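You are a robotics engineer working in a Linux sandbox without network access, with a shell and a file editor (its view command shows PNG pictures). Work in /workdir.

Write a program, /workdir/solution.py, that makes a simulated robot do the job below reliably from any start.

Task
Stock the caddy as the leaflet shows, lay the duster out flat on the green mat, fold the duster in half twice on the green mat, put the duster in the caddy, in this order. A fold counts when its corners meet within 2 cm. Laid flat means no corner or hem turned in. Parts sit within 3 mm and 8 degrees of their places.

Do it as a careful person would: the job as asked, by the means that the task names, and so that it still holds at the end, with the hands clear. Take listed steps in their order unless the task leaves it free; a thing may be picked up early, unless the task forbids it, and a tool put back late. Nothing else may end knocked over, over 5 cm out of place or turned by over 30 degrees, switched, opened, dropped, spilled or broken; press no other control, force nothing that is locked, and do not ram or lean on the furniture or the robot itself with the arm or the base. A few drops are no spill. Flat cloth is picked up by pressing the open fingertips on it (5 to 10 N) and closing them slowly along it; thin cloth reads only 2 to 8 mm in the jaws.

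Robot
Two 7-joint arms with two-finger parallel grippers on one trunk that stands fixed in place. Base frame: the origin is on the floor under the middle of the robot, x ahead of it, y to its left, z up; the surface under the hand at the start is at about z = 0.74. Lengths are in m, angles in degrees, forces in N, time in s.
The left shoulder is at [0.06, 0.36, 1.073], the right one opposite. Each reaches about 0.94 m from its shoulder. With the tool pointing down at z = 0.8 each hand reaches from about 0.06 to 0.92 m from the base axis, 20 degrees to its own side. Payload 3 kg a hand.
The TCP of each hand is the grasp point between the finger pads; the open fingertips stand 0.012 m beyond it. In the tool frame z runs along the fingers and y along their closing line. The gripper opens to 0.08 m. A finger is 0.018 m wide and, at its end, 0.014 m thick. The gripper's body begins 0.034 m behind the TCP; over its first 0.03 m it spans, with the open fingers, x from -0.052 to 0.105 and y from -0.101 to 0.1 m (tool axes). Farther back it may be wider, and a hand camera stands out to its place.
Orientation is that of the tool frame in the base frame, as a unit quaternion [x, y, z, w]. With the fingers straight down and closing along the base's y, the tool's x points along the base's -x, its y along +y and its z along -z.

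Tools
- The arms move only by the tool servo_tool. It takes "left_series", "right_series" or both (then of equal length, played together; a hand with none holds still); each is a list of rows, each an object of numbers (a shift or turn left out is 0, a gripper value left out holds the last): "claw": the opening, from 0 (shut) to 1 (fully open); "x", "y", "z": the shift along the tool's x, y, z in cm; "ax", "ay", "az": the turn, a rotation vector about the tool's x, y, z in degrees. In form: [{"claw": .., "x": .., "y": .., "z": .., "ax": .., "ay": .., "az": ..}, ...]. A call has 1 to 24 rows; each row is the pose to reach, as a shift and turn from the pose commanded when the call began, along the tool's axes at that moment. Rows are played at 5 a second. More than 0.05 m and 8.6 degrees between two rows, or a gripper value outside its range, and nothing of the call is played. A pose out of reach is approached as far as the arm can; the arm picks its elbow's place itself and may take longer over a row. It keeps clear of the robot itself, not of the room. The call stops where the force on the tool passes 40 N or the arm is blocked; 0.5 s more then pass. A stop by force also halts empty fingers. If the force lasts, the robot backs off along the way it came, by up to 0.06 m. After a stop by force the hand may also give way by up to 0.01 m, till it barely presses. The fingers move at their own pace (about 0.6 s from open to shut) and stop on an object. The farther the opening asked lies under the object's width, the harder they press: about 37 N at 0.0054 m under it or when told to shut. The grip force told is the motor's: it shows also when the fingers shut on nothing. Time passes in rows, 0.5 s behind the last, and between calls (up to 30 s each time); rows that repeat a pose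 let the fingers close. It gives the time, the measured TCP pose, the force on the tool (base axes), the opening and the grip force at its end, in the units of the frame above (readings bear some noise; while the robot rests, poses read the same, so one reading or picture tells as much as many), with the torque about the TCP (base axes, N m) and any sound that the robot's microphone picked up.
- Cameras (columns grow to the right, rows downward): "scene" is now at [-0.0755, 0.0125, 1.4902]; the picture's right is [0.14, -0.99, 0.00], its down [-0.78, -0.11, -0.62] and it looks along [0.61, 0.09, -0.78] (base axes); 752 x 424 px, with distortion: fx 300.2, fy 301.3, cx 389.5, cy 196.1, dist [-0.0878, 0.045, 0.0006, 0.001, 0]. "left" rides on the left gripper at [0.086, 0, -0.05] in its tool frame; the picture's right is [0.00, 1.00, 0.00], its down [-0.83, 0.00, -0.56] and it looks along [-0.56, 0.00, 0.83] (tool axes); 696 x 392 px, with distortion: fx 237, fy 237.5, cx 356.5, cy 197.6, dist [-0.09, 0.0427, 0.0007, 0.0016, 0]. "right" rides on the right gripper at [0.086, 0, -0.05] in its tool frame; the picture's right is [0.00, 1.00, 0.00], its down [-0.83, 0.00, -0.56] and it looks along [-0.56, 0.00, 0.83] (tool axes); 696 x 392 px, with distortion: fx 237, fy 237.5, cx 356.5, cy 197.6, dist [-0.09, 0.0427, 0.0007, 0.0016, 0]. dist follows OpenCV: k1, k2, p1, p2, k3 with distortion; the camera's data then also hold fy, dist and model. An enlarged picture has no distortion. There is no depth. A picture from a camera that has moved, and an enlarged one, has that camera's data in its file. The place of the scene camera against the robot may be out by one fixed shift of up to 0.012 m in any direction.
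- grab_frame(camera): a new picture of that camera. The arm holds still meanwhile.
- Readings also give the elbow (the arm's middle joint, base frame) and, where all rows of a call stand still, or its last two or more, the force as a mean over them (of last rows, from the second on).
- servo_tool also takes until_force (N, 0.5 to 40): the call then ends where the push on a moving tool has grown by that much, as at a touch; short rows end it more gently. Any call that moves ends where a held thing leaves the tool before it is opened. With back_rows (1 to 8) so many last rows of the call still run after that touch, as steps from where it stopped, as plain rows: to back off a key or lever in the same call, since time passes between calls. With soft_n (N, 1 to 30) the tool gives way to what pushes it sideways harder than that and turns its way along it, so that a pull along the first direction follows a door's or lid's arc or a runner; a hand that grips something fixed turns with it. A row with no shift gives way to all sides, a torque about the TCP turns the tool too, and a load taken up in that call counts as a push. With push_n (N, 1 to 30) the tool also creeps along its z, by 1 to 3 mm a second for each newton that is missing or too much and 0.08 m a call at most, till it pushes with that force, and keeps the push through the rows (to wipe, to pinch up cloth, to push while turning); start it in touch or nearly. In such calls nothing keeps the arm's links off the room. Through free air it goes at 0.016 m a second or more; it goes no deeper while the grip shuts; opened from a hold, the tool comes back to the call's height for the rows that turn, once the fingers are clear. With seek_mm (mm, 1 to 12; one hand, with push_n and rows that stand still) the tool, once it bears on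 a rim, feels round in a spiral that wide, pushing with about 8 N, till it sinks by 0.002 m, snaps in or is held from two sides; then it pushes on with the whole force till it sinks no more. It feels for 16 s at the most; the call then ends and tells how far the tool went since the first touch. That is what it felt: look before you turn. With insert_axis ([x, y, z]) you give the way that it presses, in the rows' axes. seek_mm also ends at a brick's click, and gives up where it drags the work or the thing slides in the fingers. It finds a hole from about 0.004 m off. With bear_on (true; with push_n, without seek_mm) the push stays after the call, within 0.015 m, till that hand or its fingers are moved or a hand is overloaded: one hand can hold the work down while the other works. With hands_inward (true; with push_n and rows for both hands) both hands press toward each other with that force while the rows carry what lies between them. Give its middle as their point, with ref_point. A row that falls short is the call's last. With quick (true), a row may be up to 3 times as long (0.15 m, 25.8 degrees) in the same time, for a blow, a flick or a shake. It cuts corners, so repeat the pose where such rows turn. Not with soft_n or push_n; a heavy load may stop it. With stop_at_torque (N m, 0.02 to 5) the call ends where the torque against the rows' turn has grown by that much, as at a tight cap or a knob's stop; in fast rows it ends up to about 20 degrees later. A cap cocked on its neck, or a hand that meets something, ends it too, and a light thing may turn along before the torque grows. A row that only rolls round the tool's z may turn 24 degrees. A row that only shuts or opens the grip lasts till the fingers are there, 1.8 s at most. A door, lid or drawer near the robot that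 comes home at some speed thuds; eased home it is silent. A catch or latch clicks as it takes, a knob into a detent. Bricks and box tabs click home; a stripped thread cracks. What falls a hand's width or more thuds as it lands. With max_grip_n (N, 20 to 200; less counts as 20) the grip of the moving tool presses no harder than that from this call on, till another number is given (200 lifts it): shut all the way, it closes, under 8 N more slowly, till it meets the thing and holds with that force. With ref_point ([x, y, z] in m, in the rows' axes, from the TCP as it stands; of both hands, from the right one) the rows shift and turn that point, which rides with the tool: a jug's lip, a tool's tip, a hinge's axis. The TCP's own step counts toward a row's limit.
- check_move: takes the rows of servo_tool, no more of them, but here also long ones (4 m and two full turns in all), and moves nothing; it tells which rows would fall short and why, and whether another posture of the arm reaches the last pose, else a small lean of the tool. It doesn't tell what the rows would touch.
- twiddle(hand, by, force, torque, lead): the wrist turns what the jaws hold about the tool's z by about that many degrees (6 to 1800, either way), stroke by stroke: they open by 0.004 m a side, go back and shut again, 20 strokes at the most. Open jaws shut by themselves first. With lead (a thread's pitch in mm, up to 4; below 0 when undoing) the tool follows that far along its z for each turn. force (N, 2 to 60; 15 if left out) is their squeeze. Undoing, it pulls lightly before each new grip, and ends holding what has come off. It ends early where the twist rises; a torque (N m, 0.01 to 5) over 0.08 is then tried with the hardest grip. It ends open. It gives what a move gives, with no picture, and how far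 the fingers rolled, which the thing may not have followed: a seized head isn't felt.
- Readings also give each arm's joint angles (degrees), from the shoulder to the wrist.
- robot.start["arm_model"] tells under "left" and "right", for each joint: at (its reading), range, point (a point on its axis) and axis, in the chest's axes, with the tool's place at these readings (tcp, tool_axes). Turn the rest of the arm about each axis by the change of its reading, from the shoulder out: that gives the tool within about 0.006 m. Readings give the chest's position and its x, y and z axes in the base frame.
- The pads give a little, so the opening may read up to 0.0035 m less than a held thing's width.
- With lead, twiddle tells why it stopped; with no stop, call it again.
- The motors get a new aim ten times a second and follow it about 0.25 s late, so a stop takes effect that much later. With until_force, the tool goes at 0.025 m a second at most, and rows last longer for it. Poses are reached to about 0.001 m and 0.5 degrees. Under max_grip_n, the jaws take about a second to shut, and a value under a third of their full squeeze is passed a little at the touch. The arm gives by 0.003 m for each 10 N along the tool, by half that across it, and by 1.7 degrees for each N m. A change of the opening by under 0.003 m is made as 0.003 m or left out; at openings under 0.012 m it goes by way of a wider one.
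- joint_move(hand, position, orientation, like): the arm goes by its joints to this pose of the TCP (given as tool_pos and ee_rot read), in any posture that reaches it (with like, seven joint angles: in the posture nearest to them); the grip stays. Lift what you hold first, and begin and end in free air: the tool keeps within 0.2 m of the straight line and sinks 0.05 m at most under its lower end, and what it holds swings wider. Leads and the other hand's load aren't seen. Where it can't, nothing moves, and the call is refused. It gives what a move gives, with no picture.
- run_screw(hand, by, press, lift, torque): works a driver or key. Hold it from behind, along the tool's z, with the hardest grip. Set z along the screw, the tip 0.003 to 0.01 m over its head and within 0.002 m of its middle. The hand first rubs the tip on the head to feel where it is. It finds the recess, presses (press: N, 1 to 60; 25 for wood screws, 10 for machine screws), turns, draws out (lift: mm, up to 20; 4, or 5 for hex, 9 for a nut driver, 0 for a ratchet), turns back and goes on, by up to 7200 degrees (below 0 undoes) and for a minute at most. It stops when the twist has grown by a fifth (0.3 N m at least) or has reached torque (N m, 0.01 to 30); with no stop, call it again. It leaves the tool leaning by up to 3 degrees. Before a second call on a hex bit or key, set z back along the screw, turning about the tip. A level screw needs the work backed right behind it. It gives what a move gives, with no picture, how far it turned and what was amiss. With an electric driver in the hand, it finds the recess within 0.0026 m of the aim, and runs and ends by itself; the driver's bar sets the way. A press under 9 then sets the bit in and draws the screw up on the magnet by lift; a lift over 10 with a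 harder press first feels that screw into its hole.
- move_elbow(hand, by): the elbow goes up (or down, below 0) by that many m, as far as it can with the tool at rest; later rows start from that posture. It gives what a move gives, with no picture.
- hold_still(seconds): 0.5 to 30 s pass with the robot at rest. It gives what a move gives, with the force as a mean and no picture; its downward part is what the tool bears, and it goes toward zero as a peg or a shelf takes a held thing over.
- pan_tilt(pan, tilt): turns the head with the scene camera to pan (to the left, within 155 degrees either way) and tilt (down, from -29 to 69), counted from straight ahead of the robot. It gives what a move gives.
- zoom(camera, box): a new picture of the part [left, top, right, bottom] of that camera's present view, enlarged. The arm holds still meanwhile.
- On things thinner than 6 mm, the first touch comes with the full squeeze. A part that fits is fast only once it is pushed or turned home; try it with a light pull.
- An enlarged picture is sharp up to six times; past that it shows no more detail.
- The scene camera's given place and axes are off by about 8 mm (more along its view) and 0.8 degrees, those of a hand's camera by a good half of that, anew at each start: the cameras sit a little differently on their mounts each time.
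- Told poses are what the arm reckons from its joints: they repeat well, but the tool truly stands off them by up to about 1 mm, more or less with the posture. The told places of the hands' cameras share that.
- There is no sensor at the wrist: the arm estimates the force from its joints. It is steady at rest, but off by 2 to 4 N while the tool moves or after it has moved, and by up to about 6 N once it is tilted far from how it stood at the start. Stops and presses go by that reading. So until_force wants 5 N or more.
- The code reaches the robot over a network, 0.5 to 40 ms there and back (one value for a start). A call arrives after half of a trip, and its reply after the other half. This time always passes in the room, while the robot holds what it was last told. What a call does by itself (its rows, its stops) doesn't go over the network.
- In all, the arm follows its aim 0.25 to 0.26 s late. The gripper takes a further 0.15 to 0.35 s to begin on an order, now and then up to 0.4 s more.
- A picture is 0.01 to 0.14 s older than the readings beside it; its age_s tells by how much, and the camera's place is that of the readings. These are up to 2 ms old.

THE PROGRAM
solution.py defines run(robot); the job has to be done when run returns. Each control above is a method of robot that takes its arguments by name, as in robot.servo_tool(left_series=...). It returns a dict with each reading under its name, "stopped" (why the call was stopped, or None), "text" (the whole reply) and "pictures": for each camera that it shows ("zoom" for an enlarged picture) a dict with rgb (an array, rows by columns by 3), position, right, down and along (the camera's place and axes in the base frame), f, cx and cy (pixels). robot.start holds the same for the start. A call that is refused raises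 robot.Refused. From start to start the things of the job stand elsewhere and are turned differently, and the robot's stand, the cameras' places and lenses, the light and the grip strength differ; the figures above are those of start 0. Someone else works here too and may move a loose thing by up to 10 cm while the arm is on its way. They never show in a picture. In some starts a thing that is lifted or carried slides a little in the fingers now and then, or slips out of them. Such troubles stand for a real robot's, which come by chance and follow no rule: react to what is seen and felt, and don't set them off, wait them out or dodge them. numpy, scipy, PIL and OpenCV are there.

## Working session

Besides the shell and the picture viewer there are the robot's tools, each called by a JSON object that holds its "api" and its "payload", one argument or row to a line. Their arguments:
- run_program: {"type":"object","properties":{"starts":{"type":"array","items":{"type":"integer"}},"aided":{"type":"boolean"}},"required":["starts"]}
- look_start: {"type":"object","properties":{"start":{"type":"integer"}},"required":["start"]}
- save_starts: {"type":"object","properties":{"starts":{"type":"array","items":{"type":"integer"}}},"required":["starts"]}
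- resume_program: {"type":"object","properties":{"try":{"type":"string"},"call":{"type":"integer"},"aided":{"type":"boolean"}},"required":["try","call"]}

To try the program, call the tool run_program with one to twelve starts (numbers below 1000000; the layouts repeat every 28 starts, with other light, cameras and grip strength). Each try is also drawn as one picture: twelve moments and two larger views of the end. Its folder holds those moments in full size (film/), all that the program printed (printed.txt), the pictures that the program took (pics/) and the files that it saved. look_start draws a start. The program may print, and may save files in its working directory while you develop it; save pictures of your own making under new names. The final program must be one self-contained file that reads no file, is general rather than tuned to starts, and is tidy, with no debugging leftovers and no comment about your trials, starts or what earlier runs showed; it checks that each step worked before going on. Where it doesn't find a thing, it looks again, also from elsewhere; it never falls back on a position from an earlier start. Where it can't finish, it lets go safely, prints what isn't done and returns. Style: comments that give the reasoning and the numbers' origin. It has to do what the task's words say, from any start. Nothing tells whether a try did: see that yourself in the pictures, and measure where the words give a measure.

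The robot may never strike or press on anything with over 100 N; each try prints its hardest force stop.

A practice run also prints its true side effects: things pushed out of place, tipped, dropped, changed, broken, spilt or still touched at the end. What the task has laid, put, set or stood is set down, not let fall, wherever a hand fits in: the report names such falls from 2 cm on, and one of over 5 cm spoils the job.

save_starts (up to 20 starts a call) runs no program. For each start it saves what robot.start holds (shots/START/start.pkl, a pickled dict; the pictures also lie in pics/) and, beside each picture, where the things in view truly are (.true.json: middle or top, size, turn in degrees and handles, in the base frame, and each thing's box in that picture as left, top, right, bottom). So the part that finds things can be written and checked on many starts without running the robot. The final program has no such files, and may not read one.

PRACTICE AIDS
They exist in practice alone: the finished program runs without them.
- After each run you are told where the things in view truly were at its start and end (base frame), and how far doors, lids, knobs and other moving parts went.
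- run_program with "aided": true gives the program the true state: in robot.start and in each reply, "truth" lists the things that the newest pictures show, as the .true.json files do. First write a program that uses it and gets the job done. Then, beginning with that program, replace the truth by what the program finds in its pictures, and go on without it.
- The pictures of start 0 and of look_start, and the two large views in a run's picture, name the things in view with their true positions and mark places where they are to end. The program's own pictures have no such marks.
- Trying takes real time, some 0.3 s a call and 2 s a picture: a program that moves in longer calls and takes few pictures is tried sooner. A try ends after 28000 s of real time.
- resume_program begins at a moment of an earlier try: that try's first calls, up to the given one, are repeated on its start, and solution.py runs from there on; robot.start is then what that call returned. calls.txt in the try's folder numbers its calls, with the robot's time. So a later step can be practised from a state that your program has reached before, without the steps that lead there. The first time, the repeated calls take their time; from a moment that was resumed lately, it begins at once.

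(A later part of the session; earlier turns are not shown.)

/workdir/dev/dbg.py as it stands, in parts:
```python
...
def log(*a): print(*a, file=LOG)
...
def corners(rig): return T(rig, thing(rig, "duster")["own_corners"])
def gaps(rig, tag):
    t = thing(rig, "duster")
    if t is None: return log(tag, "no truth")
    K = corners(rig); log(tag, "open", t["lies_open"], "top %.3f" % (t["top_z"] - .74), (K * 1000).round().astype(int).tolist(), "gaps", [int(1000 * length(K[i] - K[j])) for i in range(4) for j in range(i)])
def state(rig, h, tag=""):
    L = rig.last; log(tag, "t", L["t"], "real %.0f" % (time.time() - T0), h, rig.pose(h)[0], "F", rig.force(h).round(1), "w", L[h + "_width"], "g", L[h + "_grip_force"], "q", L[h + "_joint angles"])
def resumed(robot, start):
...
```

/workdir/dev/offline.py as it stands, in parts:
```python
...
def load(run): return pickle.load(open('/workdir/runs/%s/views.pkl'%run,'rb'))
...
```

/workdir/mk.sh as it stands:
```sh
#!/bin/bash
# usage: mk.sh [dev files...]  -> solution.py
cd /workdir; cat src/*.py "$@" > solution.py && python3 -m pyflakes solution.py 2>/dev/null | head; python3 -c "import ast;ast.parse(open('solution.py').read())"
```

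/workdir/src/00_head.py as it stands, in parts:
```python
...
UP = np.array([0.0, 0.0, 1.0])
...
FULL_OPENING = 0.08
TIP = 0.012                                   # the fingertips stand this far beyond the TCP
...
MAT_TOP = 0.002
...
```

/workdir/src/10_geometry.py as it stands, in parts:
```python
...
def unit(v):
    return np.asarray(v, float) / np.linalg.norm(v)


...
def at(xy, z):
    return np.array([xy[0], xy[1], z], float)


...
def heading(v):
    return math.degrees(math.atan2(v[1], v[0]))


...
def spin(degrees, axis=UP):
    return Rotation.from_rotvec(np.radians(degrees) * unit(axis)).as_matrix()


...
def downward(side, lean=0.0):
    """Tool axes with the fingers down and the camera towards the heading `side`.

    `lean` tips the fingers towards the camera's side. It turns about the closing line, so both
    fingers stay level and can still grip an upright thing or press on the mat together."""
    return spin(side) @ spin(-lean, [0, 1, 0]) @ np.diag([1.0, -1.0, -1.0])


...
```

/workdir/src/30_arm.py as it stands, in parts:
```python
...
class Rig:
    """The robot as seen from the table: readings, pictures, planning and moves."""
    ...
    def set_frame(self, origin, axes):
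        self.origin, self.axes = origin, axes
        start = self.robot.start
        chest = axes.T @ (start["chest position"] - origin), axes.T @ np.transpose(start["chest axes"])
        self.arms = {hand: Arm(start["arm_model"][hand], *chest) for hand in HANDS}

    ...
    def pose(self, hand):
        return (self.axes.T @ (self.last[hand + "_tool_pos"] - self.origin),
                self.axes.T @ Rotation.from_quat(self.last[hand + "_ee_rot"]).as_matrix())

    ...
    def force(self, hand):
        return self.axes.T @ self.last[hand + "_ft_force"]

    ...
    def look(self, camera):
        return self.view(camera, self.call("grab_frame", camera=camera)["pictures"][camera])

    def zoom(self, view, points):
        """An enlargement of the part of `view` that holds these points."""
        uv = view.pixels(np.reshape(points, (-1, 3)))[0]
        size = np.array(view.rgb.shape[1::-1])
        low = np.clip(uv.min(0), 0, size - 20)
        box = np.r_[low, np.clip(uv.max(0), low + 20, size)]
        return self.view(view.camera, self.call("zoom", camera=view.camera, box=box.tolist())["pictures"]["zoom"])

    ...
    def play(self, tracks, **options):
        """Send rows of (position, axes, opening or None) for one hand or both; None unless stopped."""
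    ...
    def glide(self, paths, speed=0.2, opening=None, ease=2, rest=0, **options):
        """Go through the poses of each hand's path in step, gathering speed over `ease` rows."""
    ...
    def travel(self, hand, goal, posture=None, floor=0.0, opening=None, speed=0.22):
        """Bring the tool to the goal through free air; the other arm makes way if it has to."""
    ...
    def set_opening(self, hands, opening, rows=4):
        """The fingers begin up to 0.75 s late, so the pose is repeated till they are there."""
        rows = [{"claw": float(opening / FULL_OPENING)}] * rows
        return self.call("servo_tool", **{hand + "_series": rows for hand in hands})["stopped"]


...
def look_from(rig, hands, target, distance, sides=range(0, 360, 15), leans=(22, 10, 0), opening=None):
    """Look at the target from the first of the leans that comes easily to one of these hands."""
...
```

```bash
cd /workdir && python3 -c "
import json,glob
for f in sorted(glob.glob('shots/0/pics/*.true.json'))[:3]:
    d=json.load(open(f)); 
    for t in d['things']:
        if t['name'] in ('duster','caddy','green mat') or 'caddy' in t['name']: print(f,t)
    print([k for k in d])
"; cat runs/015_start0/printed.txt | tail -30; ls runs/016_start0 runs/017_start0 runs/018_start0 runs/019_start0
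```

```text
shots/0/pics/000_left.true.json {'name': 'duster', 'centre': [0.69, -0.06, 0.756], 'corners': [[0.599, -0.012, 0.75], [0.614, -0.091, 0.749], [0.811, -0.088, 0.741], [0.726, 0.032, 0.745]], 'top_z': 0.801, 'own_corners': [[0.599, -0.012, 0.75], [0.599, -0.071, 0.744], [0.789, -0.057, 0.741], [0.726, 0.032, 0.745]], 'lies_open': 0.31, 'box': [-51, 321, 87, 387]}
shots/0/pics/000_left.true.json {'name': 'green mat', 'top': [0.437, 0.017, 0.742], 'size': [0.34, 0.32], 'yaw': 90.0}
shots/0/pics/000_left.true.json {'name': 'caddy', 'top': [0.422, 0.323, 0.746], 'size': [0.194, 0.19], 'yaw': 90.0}
['time_s', 'things']
shots/0/pics/000_right.true.json {'name': 'duster', 'centre': [0.69, -0.06, 0.756], 'corners': [[0.599, -0.012, 0.75], [0.614, -0.091, 0.749], [0.811, -0.088, 0.741], [0.726, 0.032, 0.745]], 'top_z': 0.801, 'own_corners': [[0.599, -0.012, 0.75], [0.599, -0.071, 0.744], [0.789, -0.057, 0.741], [0.726, 0.032, 0.745]], 'lies_open': 0.31, 'box': [294, 137, 393, 256]}
shots/0/pics/000_right.true.json {'name': 'green mat', 'top': [0.437, 0.017, 0.742], 'size': [0.34, 0.32], 'yaw': 90.0}
shots/0/pics/000_right.true.json {'name': 'caddy', 'top': [0.422, 0.323, 0.746], 'size': [0.194, 0.19], 'yaw': 90.0}
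['time_s', 'things']
shots/0/pics/000_scene.true.json {'name': 'duster', 'centre': [0.69, -0.06, 0.756], 'corners': [[0.599, -0.012, 0.75], [0.614, -0.091, 0.749], [0.811, -0.088, 0.741], [0.726, 0.032, 0.745]], 'top_z': 0.801, 'own_corners': [[0.599, -0.012, 0.75], [0.599, -0.071, 0.744], [0.789, -0.057, 0.741], [0.726, 0.032, 0.745]], 'lies_open': 0.31, 'box': [419, 133, 463, 176]}
shots/0/pics/000_scene.true.json {'name': 'green mat', 'top': [0.437, 0.017, 0.742], 'size': [0.34, 0.32], 'yaw': 90.0}
shots/0/pics/000_scene.true.json {'name': 'caddy', 'top': [0.422, 0.323, 0.746], 'size': [0.194, 0.19], 'yaw': 90.0}
['time_s', 'things']
[[ 0.553  0.124]
 [ 0.526 -0.121]
 [ 0.275 -0.105]
 [ 0.302  0.139]]
pinch t 117.8 real 14 left [0.533, 0.1104, 0.7554] F [1.6, -0.8, 5.7] w 0.0015 g 36.8 q [20.6, 32.6, 6.0, 127.9, -9.8, 19.5, -61.7]
pinch t 120.7 real 22 right [0.51, -0.103, 0.7558] F [1.3, -0.2, 5.9] w 0.0017 g 36.7 q [33.6, 30.8, -3.1, 131.3, 5.6, 17.6, -57.9]
 duster {'centre': [0.418, 0.008, 0.744], 'corners': [[0.287, -0.112, 0.751], [0.509, -0.115, 0.752], [0.536, 0.129, 0.742], [0.306, 0.141, 0.743]], 'top_z': 0.755, 'own_corners': [[0.535, 0.124, 0.751], [0.509, -0.113, 0.742], [0.287, -0.112, 0.751], [0.306, 0.141, 0.743]], 'lies_open': 0.9}
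 duster {'centre': [0.351, 0.01, 0.748], 'corners': [[0.282, -0.111, 0.742], [0.394, -0.122, 0.748], [0.416, 0.134, 0.754], [0.306, 0.141, 0.743]], 'top_z': 0.772, 'own_corners': [[0.321, 0.133, 0.753], [0.294, -0.101, 0.744], [0.282, -0.111, 0.742], [0.306, 0.141, 0.743]], 'lies_open': 0.46}
 duster {'centre': [0.357, 0.01, 0.744], 'corners': [[0.283, -0.111, 0.748], [0.409, -0.123, 0.747], [0.433, 0.133, 0.744], [0.306, 0.141, 0.743]], 'top_z': 0.753, 'own_corners': [[0.309, 0.137, 0.745], [0.309, -0.099, 0.752], [0.283, -0.111, 0.748], [0.306, 0.141, 0.743]], 'lies_open': 0.51}
 duster {'centre': [0.355, 0.011, 0.744], 'corners': [[0.283, -0.111, 0.746], [0.402, -0.122, 0.754], [0.433, 0.133, 0.743], [0.306, 0.141, 0.743]], 'top_z': 0.756, 'own_corners': [[0.308, 0.139, 0.746], [0.289, -0.099, 0.756], [0.283, -0.111, 0.746], [0.306, 0.141, 0.743]], 'lies_open': 0.51}
 t 135.1 real 60 right [0.4957, 0.0174, 1.0208] F [-0.8, 0.5, -2.0] w 0.0795 g 0.1 q [49.1, 19.8, -14.7, 98.0, 18.2, 83.8, 29.2]
gaps [ 0.002 -0.002  0.003] [0.006 0.012 0.01 ]
runs/016_start0:
calls.txt
film
film.png
pics
printed.txt
solution.py

runs/017_start0:
calls.txt
film
film.png
pics
printed.txt
solution.py

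runs/018_start0:
calls.txt
film
film.png
pics
printed.txt
solution.py

runs/019_start0:
calls.txt
film
film.png
pics
printed.txt
solution.py
```

```bash
cd /workdir && for r in 016 017 018 019; do echo "== $r"; cat runs/${r}_start0/printed.txt | cut -c1-260 | tail -24; ls runs/${r}_start0/pics | grep png | tr '\n' ' '; done; tail -5 runs/015_start0/calls.txt; grep -n "" runs/015_start0/calls.txt | sed -n 88,130p | cut -c1-150
```

```text
== 016
[[ 0.2765 -0.1175]
 [ 0.3945 -0.1325]
 [ 0.4255  0.1265]
 [ 0.3025  0.1345]]
offset [0.0035 0.0065]
pinch t 141.6 real 16 right [0.3667, 0.1187, 0.7568] F [-1.6, 2.2, 4.5] w 0.0085 g 10.4 q [66.7, 35.9, -8.2, 120.9, 11.6, 23.4, 53.1]
pinched open 0.48 top 0.769 [[0.314, 0.125, 0.749], [0.293, -0.081, 0.756], [0.289, -0.103, 0.746], [0.306, 0.142, 0.743]] gaps [207, 229, 24, 19, 223, 245]
mid open 0.38 top 0.827 [[0.304, -0.01, 0.785], [0.293, -0.081, 0.756], [0.289, -0.103, 0.746], [0.295, 0.115, 0.757]] gaps [77, 101, 24, 128, 196, 218]
down open 0.28 top 0.772 [[0.298, -0.112, 0.745], [0.294, -0.082, 0.757], [0.289, -0.104, 0.746], [0.27, 0.014, 0.75]] gaps [32, 12, 25, 129, 99, 119]
open open 0.29 top 0.771 [[0.303, -0.099, 0.744], [0.293, -0.082, 0.756], [0.289, -0.103, 0.746], [0.27, 0.021, 0.744]] gaps [23, 14, 23, 124, 106, 125]
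end open 0.29 top 0.769 [[0.294, -0.101, 0.744], [0.291, -0.083, 0.755], [0.289, -0.104, 0.743], [0.27, 0.021, 0.744]] gaps [21, 5, 24, 124, 106, 126]
127_zoom.png 128_right.png 131_right.png 134_right.png 136_right.png 138_right.png 141_right.png 144_right.png 145_zoom.png == 017
t135.2 open 0.51 top 0.756 [[0.308, 0.139, 0.746], [0.289, -0.099, 0.756], [0.283, -0.111, 0.746], [0.306, 0.141, 0.743]] gaps [238, 251, 16, 4, 240, 253]
t136.7 open 0.51 top 0.756 [[0.308, 0.139, 0.746], [0.289, -0.099, 0.756], [0.283, -0.111, 0.746], [0.306, 0.141, 0.743]] gaps [238, 251, 16, 4, 240, 253]
t138.3 open 0.51 top 0.756 [[0.308, 0.139, 0.746], [0.289, -0.099, 0.756], [0.283, -0.111, 0.746], [0.306, 0.141, 0.743]] gaps [238, 251, 16, 4, 240, 253]
t142.1 open 0.51 top 0.756 [[0.308, 0.139, 0.746], [0.289, -0.099, 0.756], [0.283, -0.111, 0.746], [0.306, 0.141, 0.743]] gaps [238, 251, 16, 4, 240, 253]
t143.6 open 0.51 top 0.756 [[0.308, 0.139, 0.746], [0.289, -0.099, 0.756], [0.283, -0.111, 0.746], [0.306, 0.141, 0.743]] gaps [238, 251, 16, 4, 240, 253]
t145.2 open 0.51 top 0.756 [[0.308, 0.139, 0.746], [0.289, -0.099, 0.756], [0.283, -0.111, 0.746], [0.306, 0.141, 0.743]] gaps [238, 251, 16, 4, 240, 253]
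t149.3 open 0.51 top 0.756 [[0.308, 0.139, 0.746], [0.289, -0.099, 0.756], [0.283, -0.111, 0.746], [0.306, 0.141, 0.743]] gaps [238, 251, 16, 4, 240, 253]
128_zoom.png 129_right.png 131_right.png 133_right.png 136_right.png 137_zoom.png 140_right.png 141_zoom.png 143_right.png 144_zoom.png 147_right.png 148_zoom.png == 018
both on cloth z axis [ 0.  0. -1.]
pinch t 144.2 real 31 right [0.3654, 0.1162, 0.7561] F [-2.6, -0.1, 7.1] w 0.0018 g 37.0 q [67.1, 35.8, -8.6, 121.3, 13.1, 23.4, 51.9]
lift t 145.4 real 38 right [0.3637, 0.1075, 0.7866] F [-0.8, 0.4, -0.1] w 0.0018 g 37.4 q [67.8, 30.6, -9.8, 124.3, 11.8, 25.9, 52.5]
both on cloth open 0.48 top 0.785 [[0.32, 0.143, 0.772], [0.29, -0.086, 0.756], [0.286, -0.108, 0.746], [0.306, 0.143, 0.743]] gaps [231, 254, 24, 32, 229, 251]
tilt 5 z axis [ 0.0095  0.0866 -0.9962]
pinch t 153.6 real 58 right [0.3399, -0.1128, 0.7557] F [-4.0, -2.5, 7.0] w 0.0 g 27.7 q [39.3, 21.1, 9.4, 156.0, 43.0, -0.8, 8.5]
lift t 154.8 real 63 right [0.3415, -0.1053, 0.7877] F [-2.2, -0.7, -1.8] w 0.0 g 27.1 q [49.8, 13.9, -1.3, 158.0, 36.4, 5.1, 16.0]
tilt 5 open 0.5 top 0.756 [[0.318, 0.154, 0.743], [0.288, -0.086, 0.756], [0.286, -0.108, 0.746], [0.306, 0.144, 0.743]] gaps [242, 263, 24, 15, 231, 252]
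128_zoom.png 129_right.png 132_right.png 135_right.png 137_right.png 138_zoom.png 142_right.png 145_right.png 147_right.png 148_zoom.png == 019
straddle z axis [ 0.  0. -1.]
pinch t 146.7 real 34 right [0.319, 0.1294, 0.7555] F [1.5, 3.5, 8.1] w 0.0036 g 12.0 q [75.8, 35.0, -11.8, 123.8, 18.0, 22.0, 99.4]
lift t 147.8 real 43 right [0.3224, 0.1215, 0.7862] F [-2.5, -0.6, -1.2] w 0.0036 g 11.8 q [76.5, 30.1, -13.6, 126.1, 16.4, 25.1, 99.8]
straddle open 0.43 top 0.802 [[0.309, 0.126, 0.799], [0.286, -0.087, 0.756], [0.278, -0.097, 0.747], [0.326, 0.117, 0.796]] gaps [218, 231, 15, 19, 211, 224]
tilt 2 z axis [ 0.0038  0.0347 -0.9994]
   stopped: servo_tool stopped in row 6 (right hand): the force on the tool passed its limit at 40 N (the readings are from after the stop); the commanded pose is now the measured one
pinch t 155.7 real 64 right [0.3422, -0.1007, 0.7563] F [-2.1, -0.1, -0.6] w 0.016 g 0.5 q [44.2, 20.7, 2.3, 156.0, 21.0, 1.4, 29.1]
lift t 156.8 real 69 right [0.343, -0.0929, 0.7902] F [-0.8, -0.8, -0.3] w 0.016 g 0.0 q [51.3, 13.7, -4.6, 157.2, 17.6, 7.5, 33.2]
tilt 2 open 0.48 top 0.765 [[0.302, 0.14, 0.765], [0.288, -0.096, 0.756], [0.278, -0.098, 0.747], [0.315, 0.128, 0.763]] gaps [236, 239, 13, 17, 225, 229]
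128_zoom.png 129_right.png 132_right.png 135_right.png 137_right.png 138_zoom.png 142_right.png 145_right.png 147_right.png 148_zoom.png 91 130.5 s servo_tool
92 132.4 s servo_tool
93 135.1 s servo_tool
94 135.1 s grab_frame
95 135.2 s zoom
88:88 127.1 s servo_tool
89:89 127.1 s grab_frame
90:90 127.1 s grab_frame
91:91 130.5 s servo_tool
92:92 132.4 s servo_tool
93:93 135.1 s servo_tool
94:94 135.1 s grab_frame
95:95 135.2 s zoom
```

View /workdir/runs/019_start0/film.png

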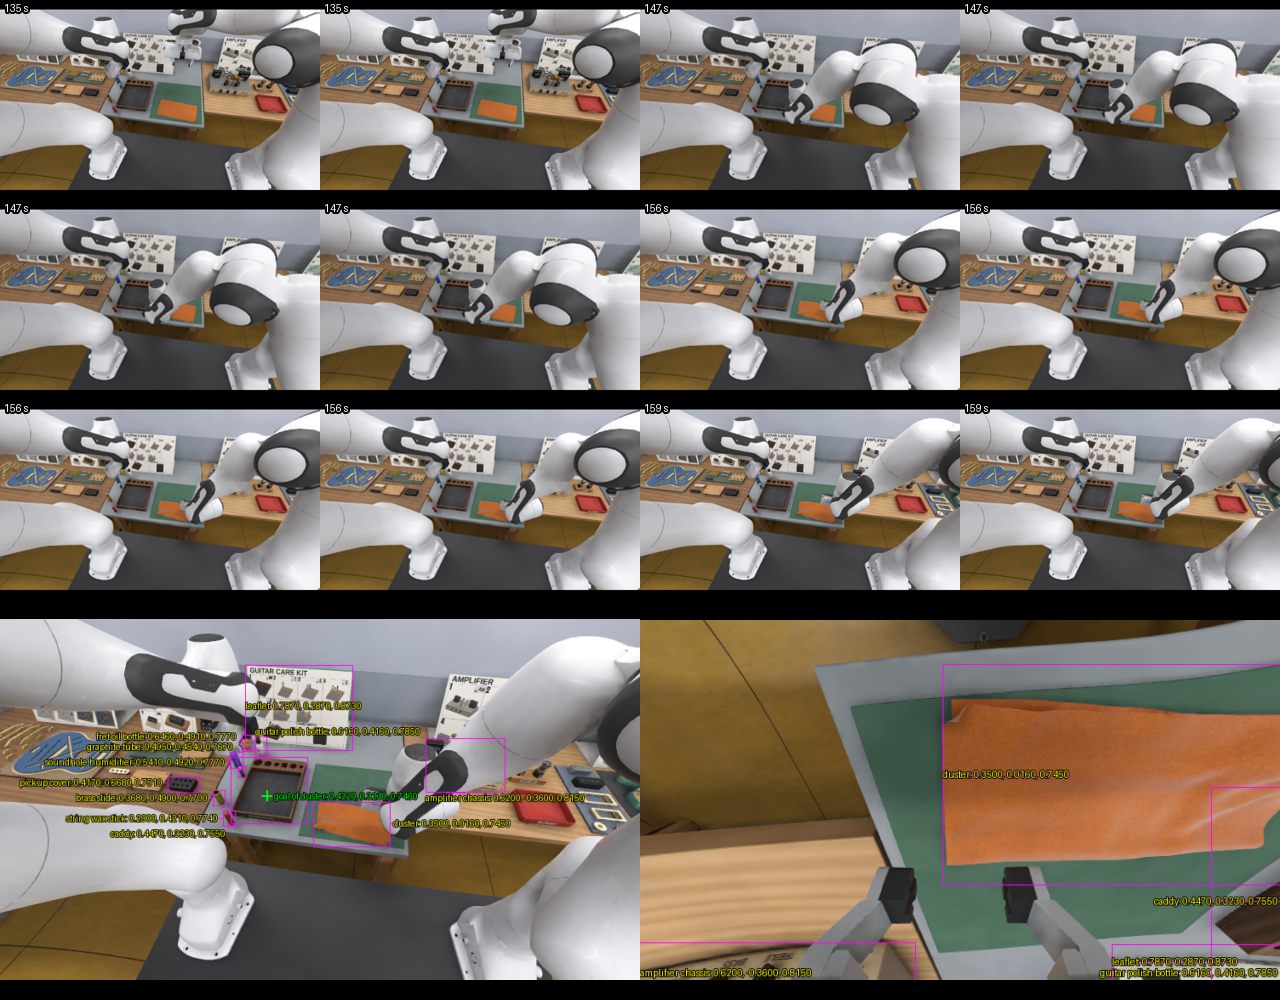

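```bash
cd /workdir && tail -12 runs/018_start0/solution.py; tail -9 runs/019_start0/solution.py; cat mont.py; python3 - <<'E'
import cv2,numpy as np
fs=['015_start0/pics/104_right','015_start0/pics/105_right','015_start0/pics/113_right','015_start0/pics/116_right','018_start0/pics/142_right','018_start0/pics/145_right','018_start0/pics/147_right','016_start0/pics/131_right','016_start0/pics/134_right']
ims=[]
for f in fs:
    im=cv2.imread('runs/'+f+'.png'); im=cv2.resize(im[150:340,236:476],None,fx=2,fy=2,interpolation=cv2.INTER_CUBIC); cv2.putText(im,f[:3]+f[15:],(3,14),0,.5,(0,255,255),1); ims.append(im)
cv2.imwrite('view/m.png',np.vstack([np.hstack(ims[i:i+3]) for i in (0,3,6)]))
E
```

```text
    print(tag,'z axis',R[:,2]); b.pic(h)
    pinch4(b,h,w0,force); P=b.pic(h)
    p,_=b.pose(h); b.go(**{h:[(p+P3(inw*0.008,0.035),None)]},step=0.015); P=b.pic(h); b.state(h,'lift'); b.zoom_at(h,P,b.pose(h)[0]-[0,0,0.01],0.05); gaps(b,tag)
    b.go(**{h:[(p+[0,0,0.002],None),(None,None,0.5),(None,None,0.5),(None,None,0.5),(p+[0,0,0.06],None)]},step=0.02)
def run(robot):
    b=Bot(robot); c=(0.437,0.017); h='right'
    P=b.pic('right'); K=corners(b)[:,:2]; Q=quad(outline(P,c))
    Q=Q[np.argsort(Q[:,1])]; Lq=Q[2:][np.argsort(Q[2:,0])]; Rq=Q[:2][np.argsort(Q[:2,0])]
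    off=K[3]-Lq[0]; Lq+=off; Rq+=off
    inw=unit(Rq.mean(0)-Lq.mean(0)); e=unit(Lq[0]-Lq[1])
    trial(b,h,Lq.mean(0),inw,e,0.022,0,0.4,8,'both on cloth')
    trial(b,h,Rq.mean(0),-inw,e,0.006,5,0.4,8,'tilt 5')
def run(robot):
    b=Bot(robot); c=(0.437,0.017); h='right'
    P=b.pic('right'); K=corners(b)[:,:2]; Q=quad(outline(P,c))
    Q=Q[np.argsort(Q[:,1])]; Lq=Q[2:][np.argsort(Q[2:,0])]; Rq=Q[:2][np.argsort(Q[:2,0])]
    off=K[3]-Lq[0]; Lq+=off; Rq+=off
    inw=unit(Rq.mean(0)-Lq.mean(0)); e=unit(Lq[0]-Lq[1])
    d=unit(inw-e)
    trial(b,h,Lq[0],d,-d,0.018,0,0.8,8,'straddle')
    trial(b,h,Rq.mean(0),-inw,e,0.018,2,0.6,10,'tilt 2')
import sys, cv2, numpy as np, argparse
ap=argparse.ArgumentParser(); ap.add_argument('out'); ap.add_argument('files',nargs='+'); ap.add_argument('-c',type=int,default=3); ap.add_argument('-w',type=int,default=600); ap.add_argument('-r',action='store_true'); ap.add_argument('--crop',type=int,nargs=4)
a=ap.parse_args()
ims=[]
for f in a.files:
    im=cv2.imread(f)
    if a.crop: im=im[a.crop[1]:a.crop[3],a.crop[0]:a.crop[2]]
    if a.r: im=im[::-1,::-1].copy()
    s=a.w/im.shape[1]; im=cv2.resize(im,(a.w,int(round(im.shape[0]*s))),interpolation=cv2.INTER_AREA if s<1 else cv2.INTER_CUBIC)
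    lab='/'.join(f.split('/')[-3:]).replace('pics/','').replace('.png','')[-38:]
    cv2.putText(im,lab,(3,13),0,0.42,(0,0,0),3); cv2.putText(im,lab,(3,13),0,0.42,(0,255,255),1)
    ims.append(im)
h=max(i.shape[0] for i in ims)
ims=[np.vstack([i,np.zeros((h-i.shape[0],a.w,3),np.uint8)]) for i in ims]
while len(ims)%a.c: ims.append(np.zeros_like(ims[0]))
cv2.imwrite(a.out,np.vstack([np.hstack(ims[j:j+a.c]) for j in range(0,len(ims),a.c)]))
```

View /workdir/view/m.png

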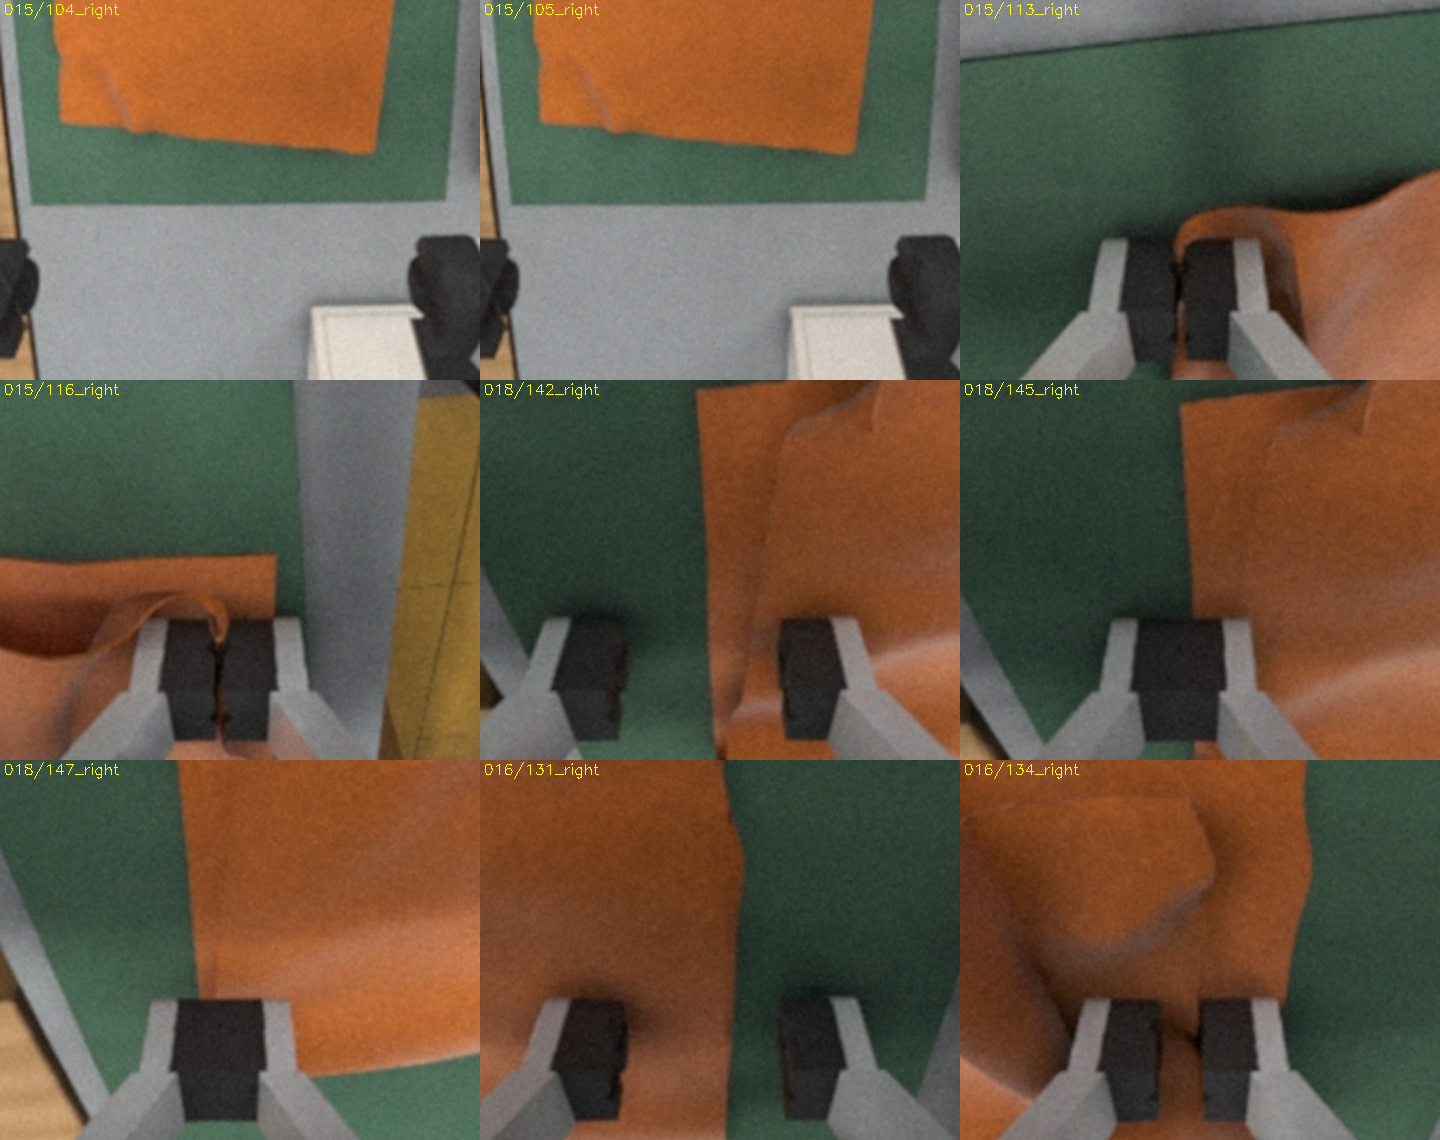

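```bash
cd /workdir && cat > dev/c0.py <<'E'
SHOTS = []
def snap(rig, h, tag, half=0.04, centre=None):
    p = rig.pose(h)[0] if centre is None else centre
    v = rig.zoom(rig.look(h), at(p, p[2] - 0.012) + half * np.array([[x, y, 0] for x in (-1, 1) for y in (-1, 1)]))
    im = np.ascontiguousarray(v.rgb.astype(np.uint8)[:, :, ::-1]); s = min(400 / im.shape[1], 330 / im.shape[0]); im = cv2.resize(im, None, fx=s, fy=s, interpolation=cv2.INTER_AREA)
    im = np.clip(255 * (im / 255.) ** 0.75, 0, 255).astype(np.uint8)
    cv2.putText(im, tag, (3, 14), 0, .5, (0, 0, 0), 3); cv2.putText(im, tag, (3, 14), 0, .5, (0, 255, 255), 1); SHOTS.append(im)
def save_sheet(cols=4):
    if not SHOTS: return
    out = np.zeros((330 * -(-len(SHOTS) // cols), 400 * cols, 3), np.uint8)
    for k, i in enumerate(SHOTS): out[k // cols * 330:k // cols * 330 + i.shape[0], k % cols * 400:k % cols * 400 + i.shape[1]] = i[:330, :400]
    cv2.imwrite("sheet.png", out)
def st(rig, h, tag):
    L = rig.last; log("  %-10s t %.1f" % (tag, L["t"]), (rig.pose(h)[0] * 1000).round(1), "F", rig.force(h).round(1), "M", (rig.axes.T @ L[h + "_moment"]).round(2), "w %.1f g %.0f" % (L[h + "_width"] * 1000, L[h + "_grip_force"]))
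def setup(robot, start=0):
    rig = Rig(resumed(robot, start)); rig.set_frame(np.array([0.437, 0.017, 0.74]), np.eye(3)); return rig
def press(rig, h, steps, force, **k):
    """steps: (shift vector, opening)"""
    p, R = rig.pose(h)
    return rig.play({h: [(p + s, R, w) for s, w in steps]}, push_n=force, **k)
def tilted(side, inward, tilt): return spin(-tilt, np.cross(UP, inward)) @ downward(side)
def topview(rig, h, tag, c=(-0.07, 0, 0), half=0.15):
    look_from(rig, [h], np.array(c, float), 0.3, leans=(22,), opening=FULL_OPENING); snap(rig, h, tag, half, np.array(c) + 0.012 * UP); gaps(rig, tag)
E
cat > dev/c1.py <<'E'
def scrape(rig, h, edge, inward, side, w0, out, tilt, force, slide, tag):
    """outer finger starts `out` outside the edge; slide, then close"""
    R = tilted(side, inward, tilt); g = edge + inward * (w0 / 2 - out); z = MAT_TOP + TIP + (w0 / 2 + 0.014) * math.sin(math.radians(tilt))
    rig.travel(h, (at(g, 0.06), R), opening=w0); rig.glide({h: [(at(g, z + 0.004), R)]}, 0.1)
    press(rig, h, [(0 * UP, w0)] * 5, force); st(rig, h, tag + " down"); snap(rig, h, tag + " down")
    n = 5
    press(rig, h, [(0 * UP, w0)] + [(inward * slide * i / n, w0) for i in range(1, n + 1)], force); st(rig, h, "slid"); snap(rig, h, "slid")
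    press(rig, h, [(0 * UP, w0 * (1 - i / 4)) for i in range(5)] + [(0 * UP, 0)] * 3, force); rig.set_opening([h], 0, 2); st(rig, h, "shut"); snap(rig, h, "shut"); gaps(rig, "shut")
    p = rig.pose(h)[0]; rig.glide({h: [(p + 0.008 * inward + 0.03 * UP, R)]}, 0.06); st(rig, h, "lifted"); snap(rig, h, "lifted", 0.055); gaps(rig, "lifted")
    return p
def run(robot):
    rig = setup(robot); h = "right"
    try:
        rig.look(h); gaps(rig, "start"); K = corners(rig)
        for name, xy in (("mat", [0.04, 0.06]), ("two", [-0.07, 0.03])):
            rig.travel(h, (at(xy, 0.05), downward(180)), opening=0.03); rig.glide({h: [(at(xy, 0.02), downward(180))]}, 0.1)
            press(rig, h, [(0 * UP, 0.03)] * 8, 5); st(rig, h, name); rig.glide({h: [(at(xy, 0.05), downward(180))]}, 0.1)
        long = at(unit((K[2] - K[3])[:2]), 0); across = np.cross(UP, long)
        edge = at(K[3] + across * 0.025, 0)
        p = scrape(rig, h, edge, long, heading(-across), 0.028, 0.005, 2.5, 5, 0.012, "t2.5")
        rig.glide({h: [(p, rig.pose(h)[1])]}, 0.06); rig.set_opening([h], 0.04); rig.glide({h: [(p + 0.04 * UP, rig.pose(h)[1])]}, 0.06)
        edge = at(K[2] + across * 0.04, 0)
        p = scrape(rig, h, edge, -long, heading(-across), 0.04, 0.005, 2, 4, 0.018, "t2")
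    finally: save_sheet()
E
./mk.sh dev/dbg.py dev/c0.py dev/c1.py
```

```text
(no output)
```

{"api": "resume_program", "payload": {
  "try": "runs/015_start0",
  "call": 95,
  "aided": true
}}

```text
start 0: the program ran to its end; ended at 186 s after 42 calls; force stops 0; side effects: buffing cloth is still touched; picture: runs/025_start0/film.png
truly, at the start (base frame, m): graphite tube middle [0.495, 0.454, 0.767], turned -4.0 degrees; brass slide middle [0.368, 0.49, 0.77], turned 4.0 degrees; fret oil bottle middle [0.646, 0.491, 0.777], turned -171.0 degrees; string wax stick middle [0.29, 0.421, 0.774], turned -73.0 degrees; guitar polish bottle middle [0.616, 0.416, 0.785], turned 46.0 degrees; soundhole humidifier middle [0.541, 0.492, 0.777], turned 73.0 degrees; duster middle [0.69, -0.06, 0.756], its own corners [[0.599, -0.012, 0.75], [0.599, -0.071, 0.744], [0.789, -0.057, 0.741], [0.726, 0.032, 0.745]], 31% lying open; green mat top [0.437, 0.017, 0.742], turned 90.0 degrees; caddy top [0.422, 0.323, 0.746], turned 90.0 degrees; burnt valve middle [0.585, -0.322, 0.829], turned -90.0 degrees; thumb nut middle [0.585, -0.36, 0.886], turned -90.0 degrees; retainer bar middle [0.585, -0.36, 0.874], turned -90.0 degrees; pickup cover middle [0.417, 0.668, 0.751], turned -90.0 degrees; amplifier chassis middle [0.62, -0.36, 0.815], turned -90.0 degrees; burnt valve middle [0.585, -0.398, 0.829], turned -90.0 degrees; black coil middle [0.389, 0.968, 0.746], turned -90.0 degrees
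truly, at the end (base frame, m): graphite tube middle [0.495, 0.454, 0.767], turned -4.0 degrees; brass slide middle [0.368, 0.49, 0.77], turned 4.0 degrees; fret oil bottle middle [0.646, 0.491, 0.777], turned -171.0 degrees; string wax stick middle [0.29, 0.421, 0.774], turned -73.0 degrees; guitar polish bottle middle [0.616, 0.416, 0.785], turned 46.0 degrees; soundhole humidifier middle [0.541, 0.492, 0.777], turned 73.0 degrees; duster middle [0.354, 0.015, 0.75], its own corners [[0.307, 0.13, 0.758], [0.294, -0.061, 0.791], [0.294, -0.092, 0.773], [0.314, 0.127, 0.751]], 45% lying open; green mat top [0.437, 0.017, 0.742], turned 90.0 degrees; caddy top [0.422, 0.323, 0.746], turned 90.0 degrees; caddy middle [0.447, 0.323, 0.755], turned -90.0 degrees; pickup cover middle [0.417, 0.668, 0.751], turned -90.0 degrees; leaflet middle [0.787, 0.287, 0.873], turned -90.0 degrees; amplifier chassis middle [0.62, -0.36, 0.815], turned -90.0 degrees
```

```bash
cd /workdir && cat runs/025_start0/log.txt
```

```text
start open 0.51 top 0.016 [[-129, 122, 6], [-148, -116, 16], [-154, -128, 6], [-131, 124, 3]] gaps [238, 251, 16, 4, 240, 253]
  mat        t 140.8 [40.3 60.6 14.4] F [-5.1 -0.2  5.6] M [-0.23  0.    0.24] w 30.0 g 0
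  two        t 147.2 [-69.8  30.3  16. ] F [-0.4 -1.   5.1] M [-0.01  0.18  0.49] w 30.0 g 0
  t2.5 down  t 153.1 [-107.3  113.3   16.4] F [-2.7  1.7  5.6] M [-0.14  0.05  0.48] w 26.7 g 0
  slid       t 154.9 [-107.6  101.8   16.1] F [-2.   3.6  4.4] M [0.02 0.   0.07] w 27.2 g 0
  shut       t 159.7 [-107.6  100.9   16.1] F [-1.  -1.7  5.5] M [-0.01  0.24  0.18] w 2.2 g 37
shut open 0.49 top 0.018 [[-130, 110, 5], [-148, -116, 16], [-154, -128, 6], [-128, 102, 8]] gaps [226, 239, 16, 8, 219, 231]
  lifted     t 161.3 [-109.4   93.1   44.6] F [-1.1 -0.8 -1.2] M [ 0.03 -0.05 -0.07] w 2.2 g 36
lifted open 0.47 top 0.046 [[-132, 102, 34], [-148, -116, 16], [-154, -128, 6], [-129, 94, 37]] gaps [219, 232, 16, 9, 211, 225]
  t2 down    t 171.3 [-112.9 -117.3   15.3] F [-2.4 -0.2  4.6] M [-0.09  0.06  0.34] w 40.3 g 0
  slid       t 174.0 [-111.   -99.    15.5] F [-1.4  0.5  4.1] M [-0.13 -0.01  0.2 ] w 39.8 g 0
  shut       t 183.2 [-110.7  -99.4   15.8] F [-0.3 -1.2  3.8] M [0.04 0.21 0.2 ] w 2.7 g 10
shut open 0.47 top 0.027 [[-130, 113, 18], [-147, -96, 24], [-142, -119, 3], [-123, 110, 11]] gaps [209, 232, 31, 10, 207, 229]
  lifted     t 185.6 [-110.6  -91.1   44.9] F [-3.3  1.1  0.4] M [-0.03 -0.29 -0.13] w 2.7 g 10
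lifted open 0.45 top 0.057 [[-130, 113, 18], [-143, -78, 51], [-143, -109, 33], [-123, 110, 11]] gaps [194, 222, 35, 10, 193, 221]
```

View /workdir/runs/025_start0/sheet.png

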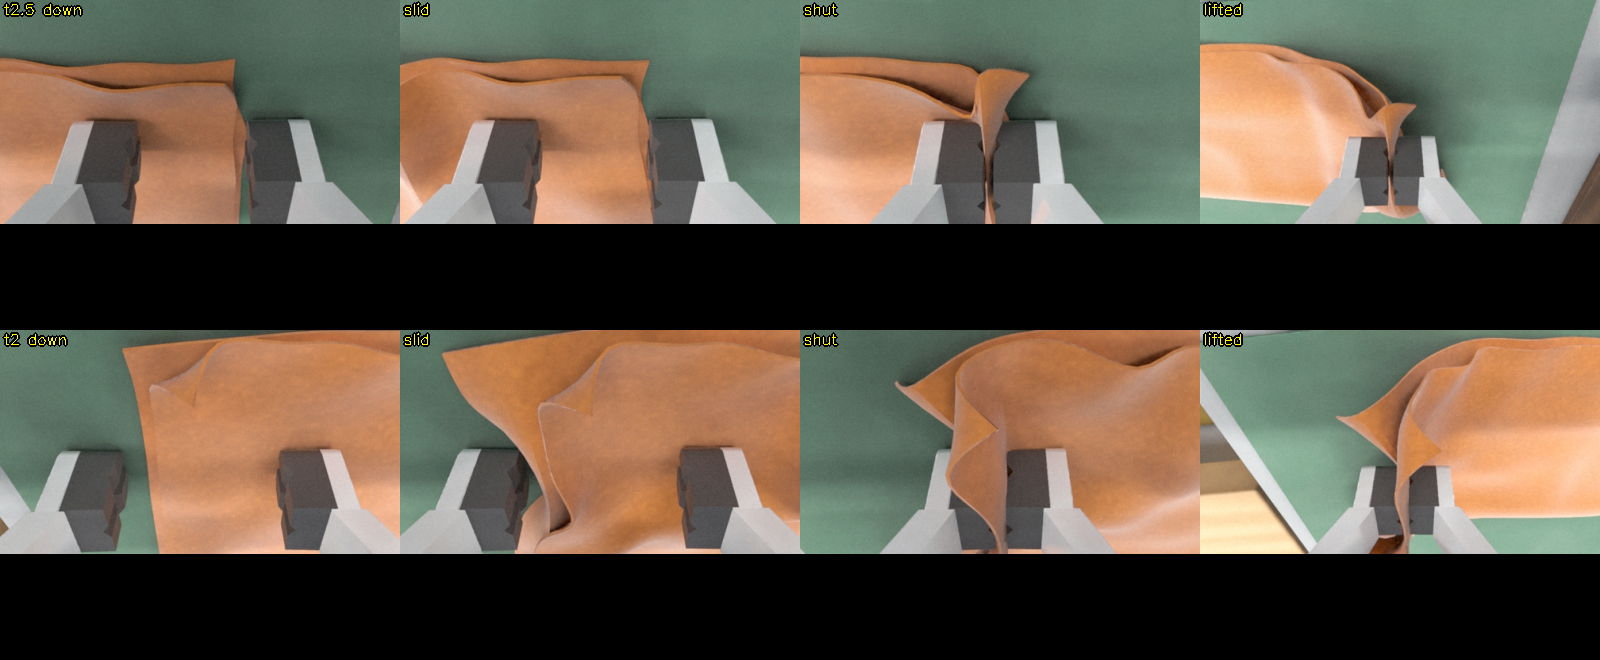

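```bash
cd /workdir && sed -i 's/400 \/ im.shape\[1\], 330 \/ im.shape\[0\]/400 \/ im.shape[1], 226 \/ im.shape[0]/; s/330/226/g' dev/c0.py && cat >> dev/c0.py <<'E'
def scrape(rig, h, edge, inward, side, w0, out, tilt, force, tag, n=5):
    """outer finger starts `out` outside the edge; the tool slides inward while it shuts"""
    R = tilted(side, inward, tilt); g = edge + inward * (w0 / 2 - out); z = MAT_TOP + TIP + (w0 / 2 + 0.014) * math.sin(math.radians(tilt))
    rig.travel(h, (at(g, 0.06), R), opening=w0); rig.glide({h: [(at(g, z + 0.003), R)]}, 0.1)
    rows = [(0 * UP, w0)] * 4 + [(inward * w0 / 2 * (i - 1) / n, w0 * (1 - i / n)) for i in range(1, n + 1)] + [(inward * w0 / 2, 0)] * 3
    press(rig, h, rows, force); rig.set_opening([h], 0, 2); st(rig, h, tag + " shut"); snap(rig, h, tag + " shut"); gaps(rig, "shut")
    return rig.pose(h)[0]
E
cat > dev/c2.py <<'E'
def run(robot):
    rig = setup(robot); h = "right"
    try:
        rig.look(h); gaps(rig, "start"); K = corners(rig)
        long = at(unit((K[2] - K[3])[:2]), 0); across = np.cross(UP, long); d = unit(long - across)
        R = downward(heading(d)); c = at(K[2], 0) - 0.004 * d
        rig.travel(h, (c - 0.045 * d + 0.05 * UP, R), opening=0); rig.glide({h: [(c - 0.045 * d + 0.0185 * UP, R)]}, 0.1); snap(rig, h, "before", 0.04, c + 0.012 * UP)
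        rig.glide({h: [(c - 0.016 * d + 0.0185 * UP, R)]}, 0.04); snap(rig, h, "stroked"); gaps(rig, "stroked")
        press(rig, h, [(0 * UP, 0)] * 6, 8); st(rig, h, "iron"); snap(rig, h, "pressed")
        rig.glide({h: [(c - 0.016 * d + 0.04 * UP, R), (c - 0.04 * d + 0.04 * UP, R)]}, 0.1); snap(rig, h, "ironed", 0.04, c + 0.012 * UP); gaps(rig, "ironed")
        K = corners(rig)
        edge = at(K[3] + across * 0.045, 0); w0, out = 0.028, 0.005; hold = w0 - out
        g = scrape(rig, h, edge, long, heading(-across), w0, out, 2.5, 5, "t2.5"); R = downward(heading(-across))
        t = at(K[2] + across * 0.045 - long * hold, 0)
        path = lambda prof: [(at(g + (t - g) * s, z), R) for s, z in prof]
        rig.glide({h: path([(0.06, 0.035), (0.3, 0.075), (0.5, 0.085)])}, 0.1); snap(rig, h, "mid", 0.08); gaps(rig, "mid")
        rig.glide({h: path([(0.7, 0.07), (0.94, 0.034), (1, 0.021)])}, 0.1); snap(rig, h, "down", 0.06); gaps(rig, "down")
        rig.set_opening([h], 0.044); snap(rig, h, "open", 0.06); gaps(rig, "open")
        rig.glide({h: [(at(t + long * 0.04, 0.021), R)]}, 0.06); snap(rig, h, "stroked", 0.06); gaps(rig, "stroked")
        rig.glide({h: [(at(t + long * 0.04, 0.06), R)]}, 0.06); snap(rig, h, "up", 0.06, at(t, 0.02)); gaps(rig, "up")
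        topview(rig, h, "end", (-0.08, -0.06, 0), 0.09)
    finally: save_sheet()
E
./mk.sh dev/dbg.py dev/c0.py dev/c2.py
```

```text
(no output)
```

{"api": "resume_program", "payload": {
  "try": "runs/015_start0",
  "call": 95,
  "aided": true
}}

```text
start 0: the program ran to its end; ended at 165 s after 39 calls; force stops 1, the hardest at 40 N; side effects: none; picture: runs/026_start0/film.png
truly, at the start (base frame, m): graphite tube middle [0.495, 0.454, 0.767], turned -4.0 degrees; brass slide middle [0.368, 0.49, 0.77], turned 4.0 degrees; fret oil bottle middle [0.646, 0.491, 0.777], turned -171.0 degrees; string wax stick middle [0.29, 0.421, 0.774], turned -73.0 degrees; guitar polish bottle middle [0.616, 0.416, 0.785], turned 46.0 degrees; soundhole humidifier middle [0.541, 0.492, 0.777], turned 73.0 degrees; duster middle [0.69, -0.06, 0.756], its own corners [[0.599, -0.012, 0.75], [0.599, -0.071, 0.744], [0.789, -0.057, 0.741], [0.726, 0.032, 0.745]], 31% lying open; green mat top [0.437, 0.017, 0.742], turned 90.0 degrees; caddy top [0.422, 0.323, 0.746], turned 90.0 degrees; burnt valve middle [0.585, -0.322, 0.829], turned -90.0 degrees; thumb nut middle [0.585, -0.36, 0.886], turned -90.0 degrees; retainer bar middle [0.585, -0.36, 0.874], turned -90.0 degrees; pickup cover middle [0.417, 0.668, 0.751], turned -90.0 degrees; amplifier chassis middle [0.62, -0.36, 0.815], turned -90.0 degrees; burnt valve middle [0.585, -0.398, 0.829], turned -90.0 degrees; black coil middle [0.389, 0.968, 0.746], turned -90.0 degrees
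truly, at the end (base frame, m): graphite tube middle [0.495, 0.454, 0.767], turned -4.0 degrees; brass slide middle [0.368, 0.49, 0.77], turned 4.0 degrees; fret oil bottle middle [0.646, 0.491, 0.777], turned -171.0 degrees; string wax stick middle [0.29, 0.421, 0.774], turned -73.0 degrees; guitar polish bottle middle [0.616, 0.416, 0.785], turned 46.0 degrees; soundhole humidifier middle [0.541, 0.492, 0.777], turned 73.0 degrees; duster middle [0.347, -0.056, 0.746], its own corners [[0.288, -0.118, 0.748], [0.282, -0.099, 0.752], [0.282, -0.105, 0.743], [0.285, -0.114, 0.757]], 26% lying open; green mat top [0.437, 0.017, 0.742], turned 90.0 degrees; caddy top [0.422, 0.323, 0.746], turned 90.0 degrees; caddy middle [0.447, 0.323, 0.755], turned -90.0 degrees; burnt valve middle [0.585, -0.322, 0.829], turned -90.0 degrees; retainer bar middle [0.585, -0.36, 0.874], turned -90.0 degrees; burnt valve middle [0.585, -0.398, 0.829], turned -90.0 degrees; pickup cover middle [0.417, 0.668, 0.751], turned -90.0 degrees; leaflet middle [0.787, 0.287, 0.873], turned -90.0 degrees; amplifier chassis middle [0.62, -0.36, 0.815], turned -90.0 degrees
```

```bash
cd /workdir && cat runs/026_start0/log.txt
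```

```text
start open 0.51 top 0.016 [[-129, 122, 6], [-148, -116, 16], [-154, -128, 6], [-131, 124, 3]] gaps [238, 251, 16, 4, 240, 253]
stroked open 0.51 top 0.015 [[-129, 122, 6], [-151, -116, 15], [-155, -128, 4], [-131, 124, 3]] gaps [239, 251, 16, 4, 241, 253]
   call 9 servo_tool stopped: stopped in row 4 (right hand): the force on the tool passed its limit at 40 
  iron       t 142.4 [-137.3 -114.2   16.4] F [-1.7 -1.6  0.3] M [ 0.27 -0.02  0.17] w 0.0 g 29
ironed open 0.51 top 0.016 [[-129, 122, 6], [-148, -115, 16], [-154, -128, 5], [-131, 124, 3]] gaps [237, 251, 18, 4, 239, 253]
  t2.5 shut  t 151.8 [-87.8  97.7  16.1] F [-1.5  1.3  4.9] M [-0.06  0.08  0.19] w 3.4 g 37
shut open 0.46 top 0.027 [[-117, 106, 27], [-148, -109, 16], [-154, -122, 5], [-118, 117, 16]] gaps [217, 232, 18, 15, 227, 241]
mid open 0.31 top 0.091 [[-131, -4, 91], [-148, -109, 16], [-154, -122, 5], [-126, 13, 81]] gaps [130, 147, 18, 20, 139, 157]
down open 0.24 top 0.032 [[-140, -106, 32], [-148, -113, 16], [-154, -122, 6], [-137, -88, 21]] gaps [19, 33, 14, 21, 27, 40]
open open 0.25 top 0.027 [[-149, -134, 11], [-154, -116, 12], [-155, -122, 3], [-150, -126, 20]] gaps [18, 15, 10, 12, 13, 18]
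stroked open 0.26 top 0.025 [[-150, -135, 6], [-155, -116, 12], [-155, -122, 3], [-154, -133, 14]] gaps [20, 14, 10, 9, 17, 15]
up open 0.26 top 0.026 [[-149, -135, 8], [-155, -116, 12], [-155, -122, 3], [-152, -131, 17]] gaps [20, 15, 10, 10, 16, 16]
end open 0.26 top 0.026 [[-149, -135, 8], [-155, -116, 12], [-155, -122, 3], [-152, -131, 17]] gaps [20, 15, 10, 10, 16, 16]
```

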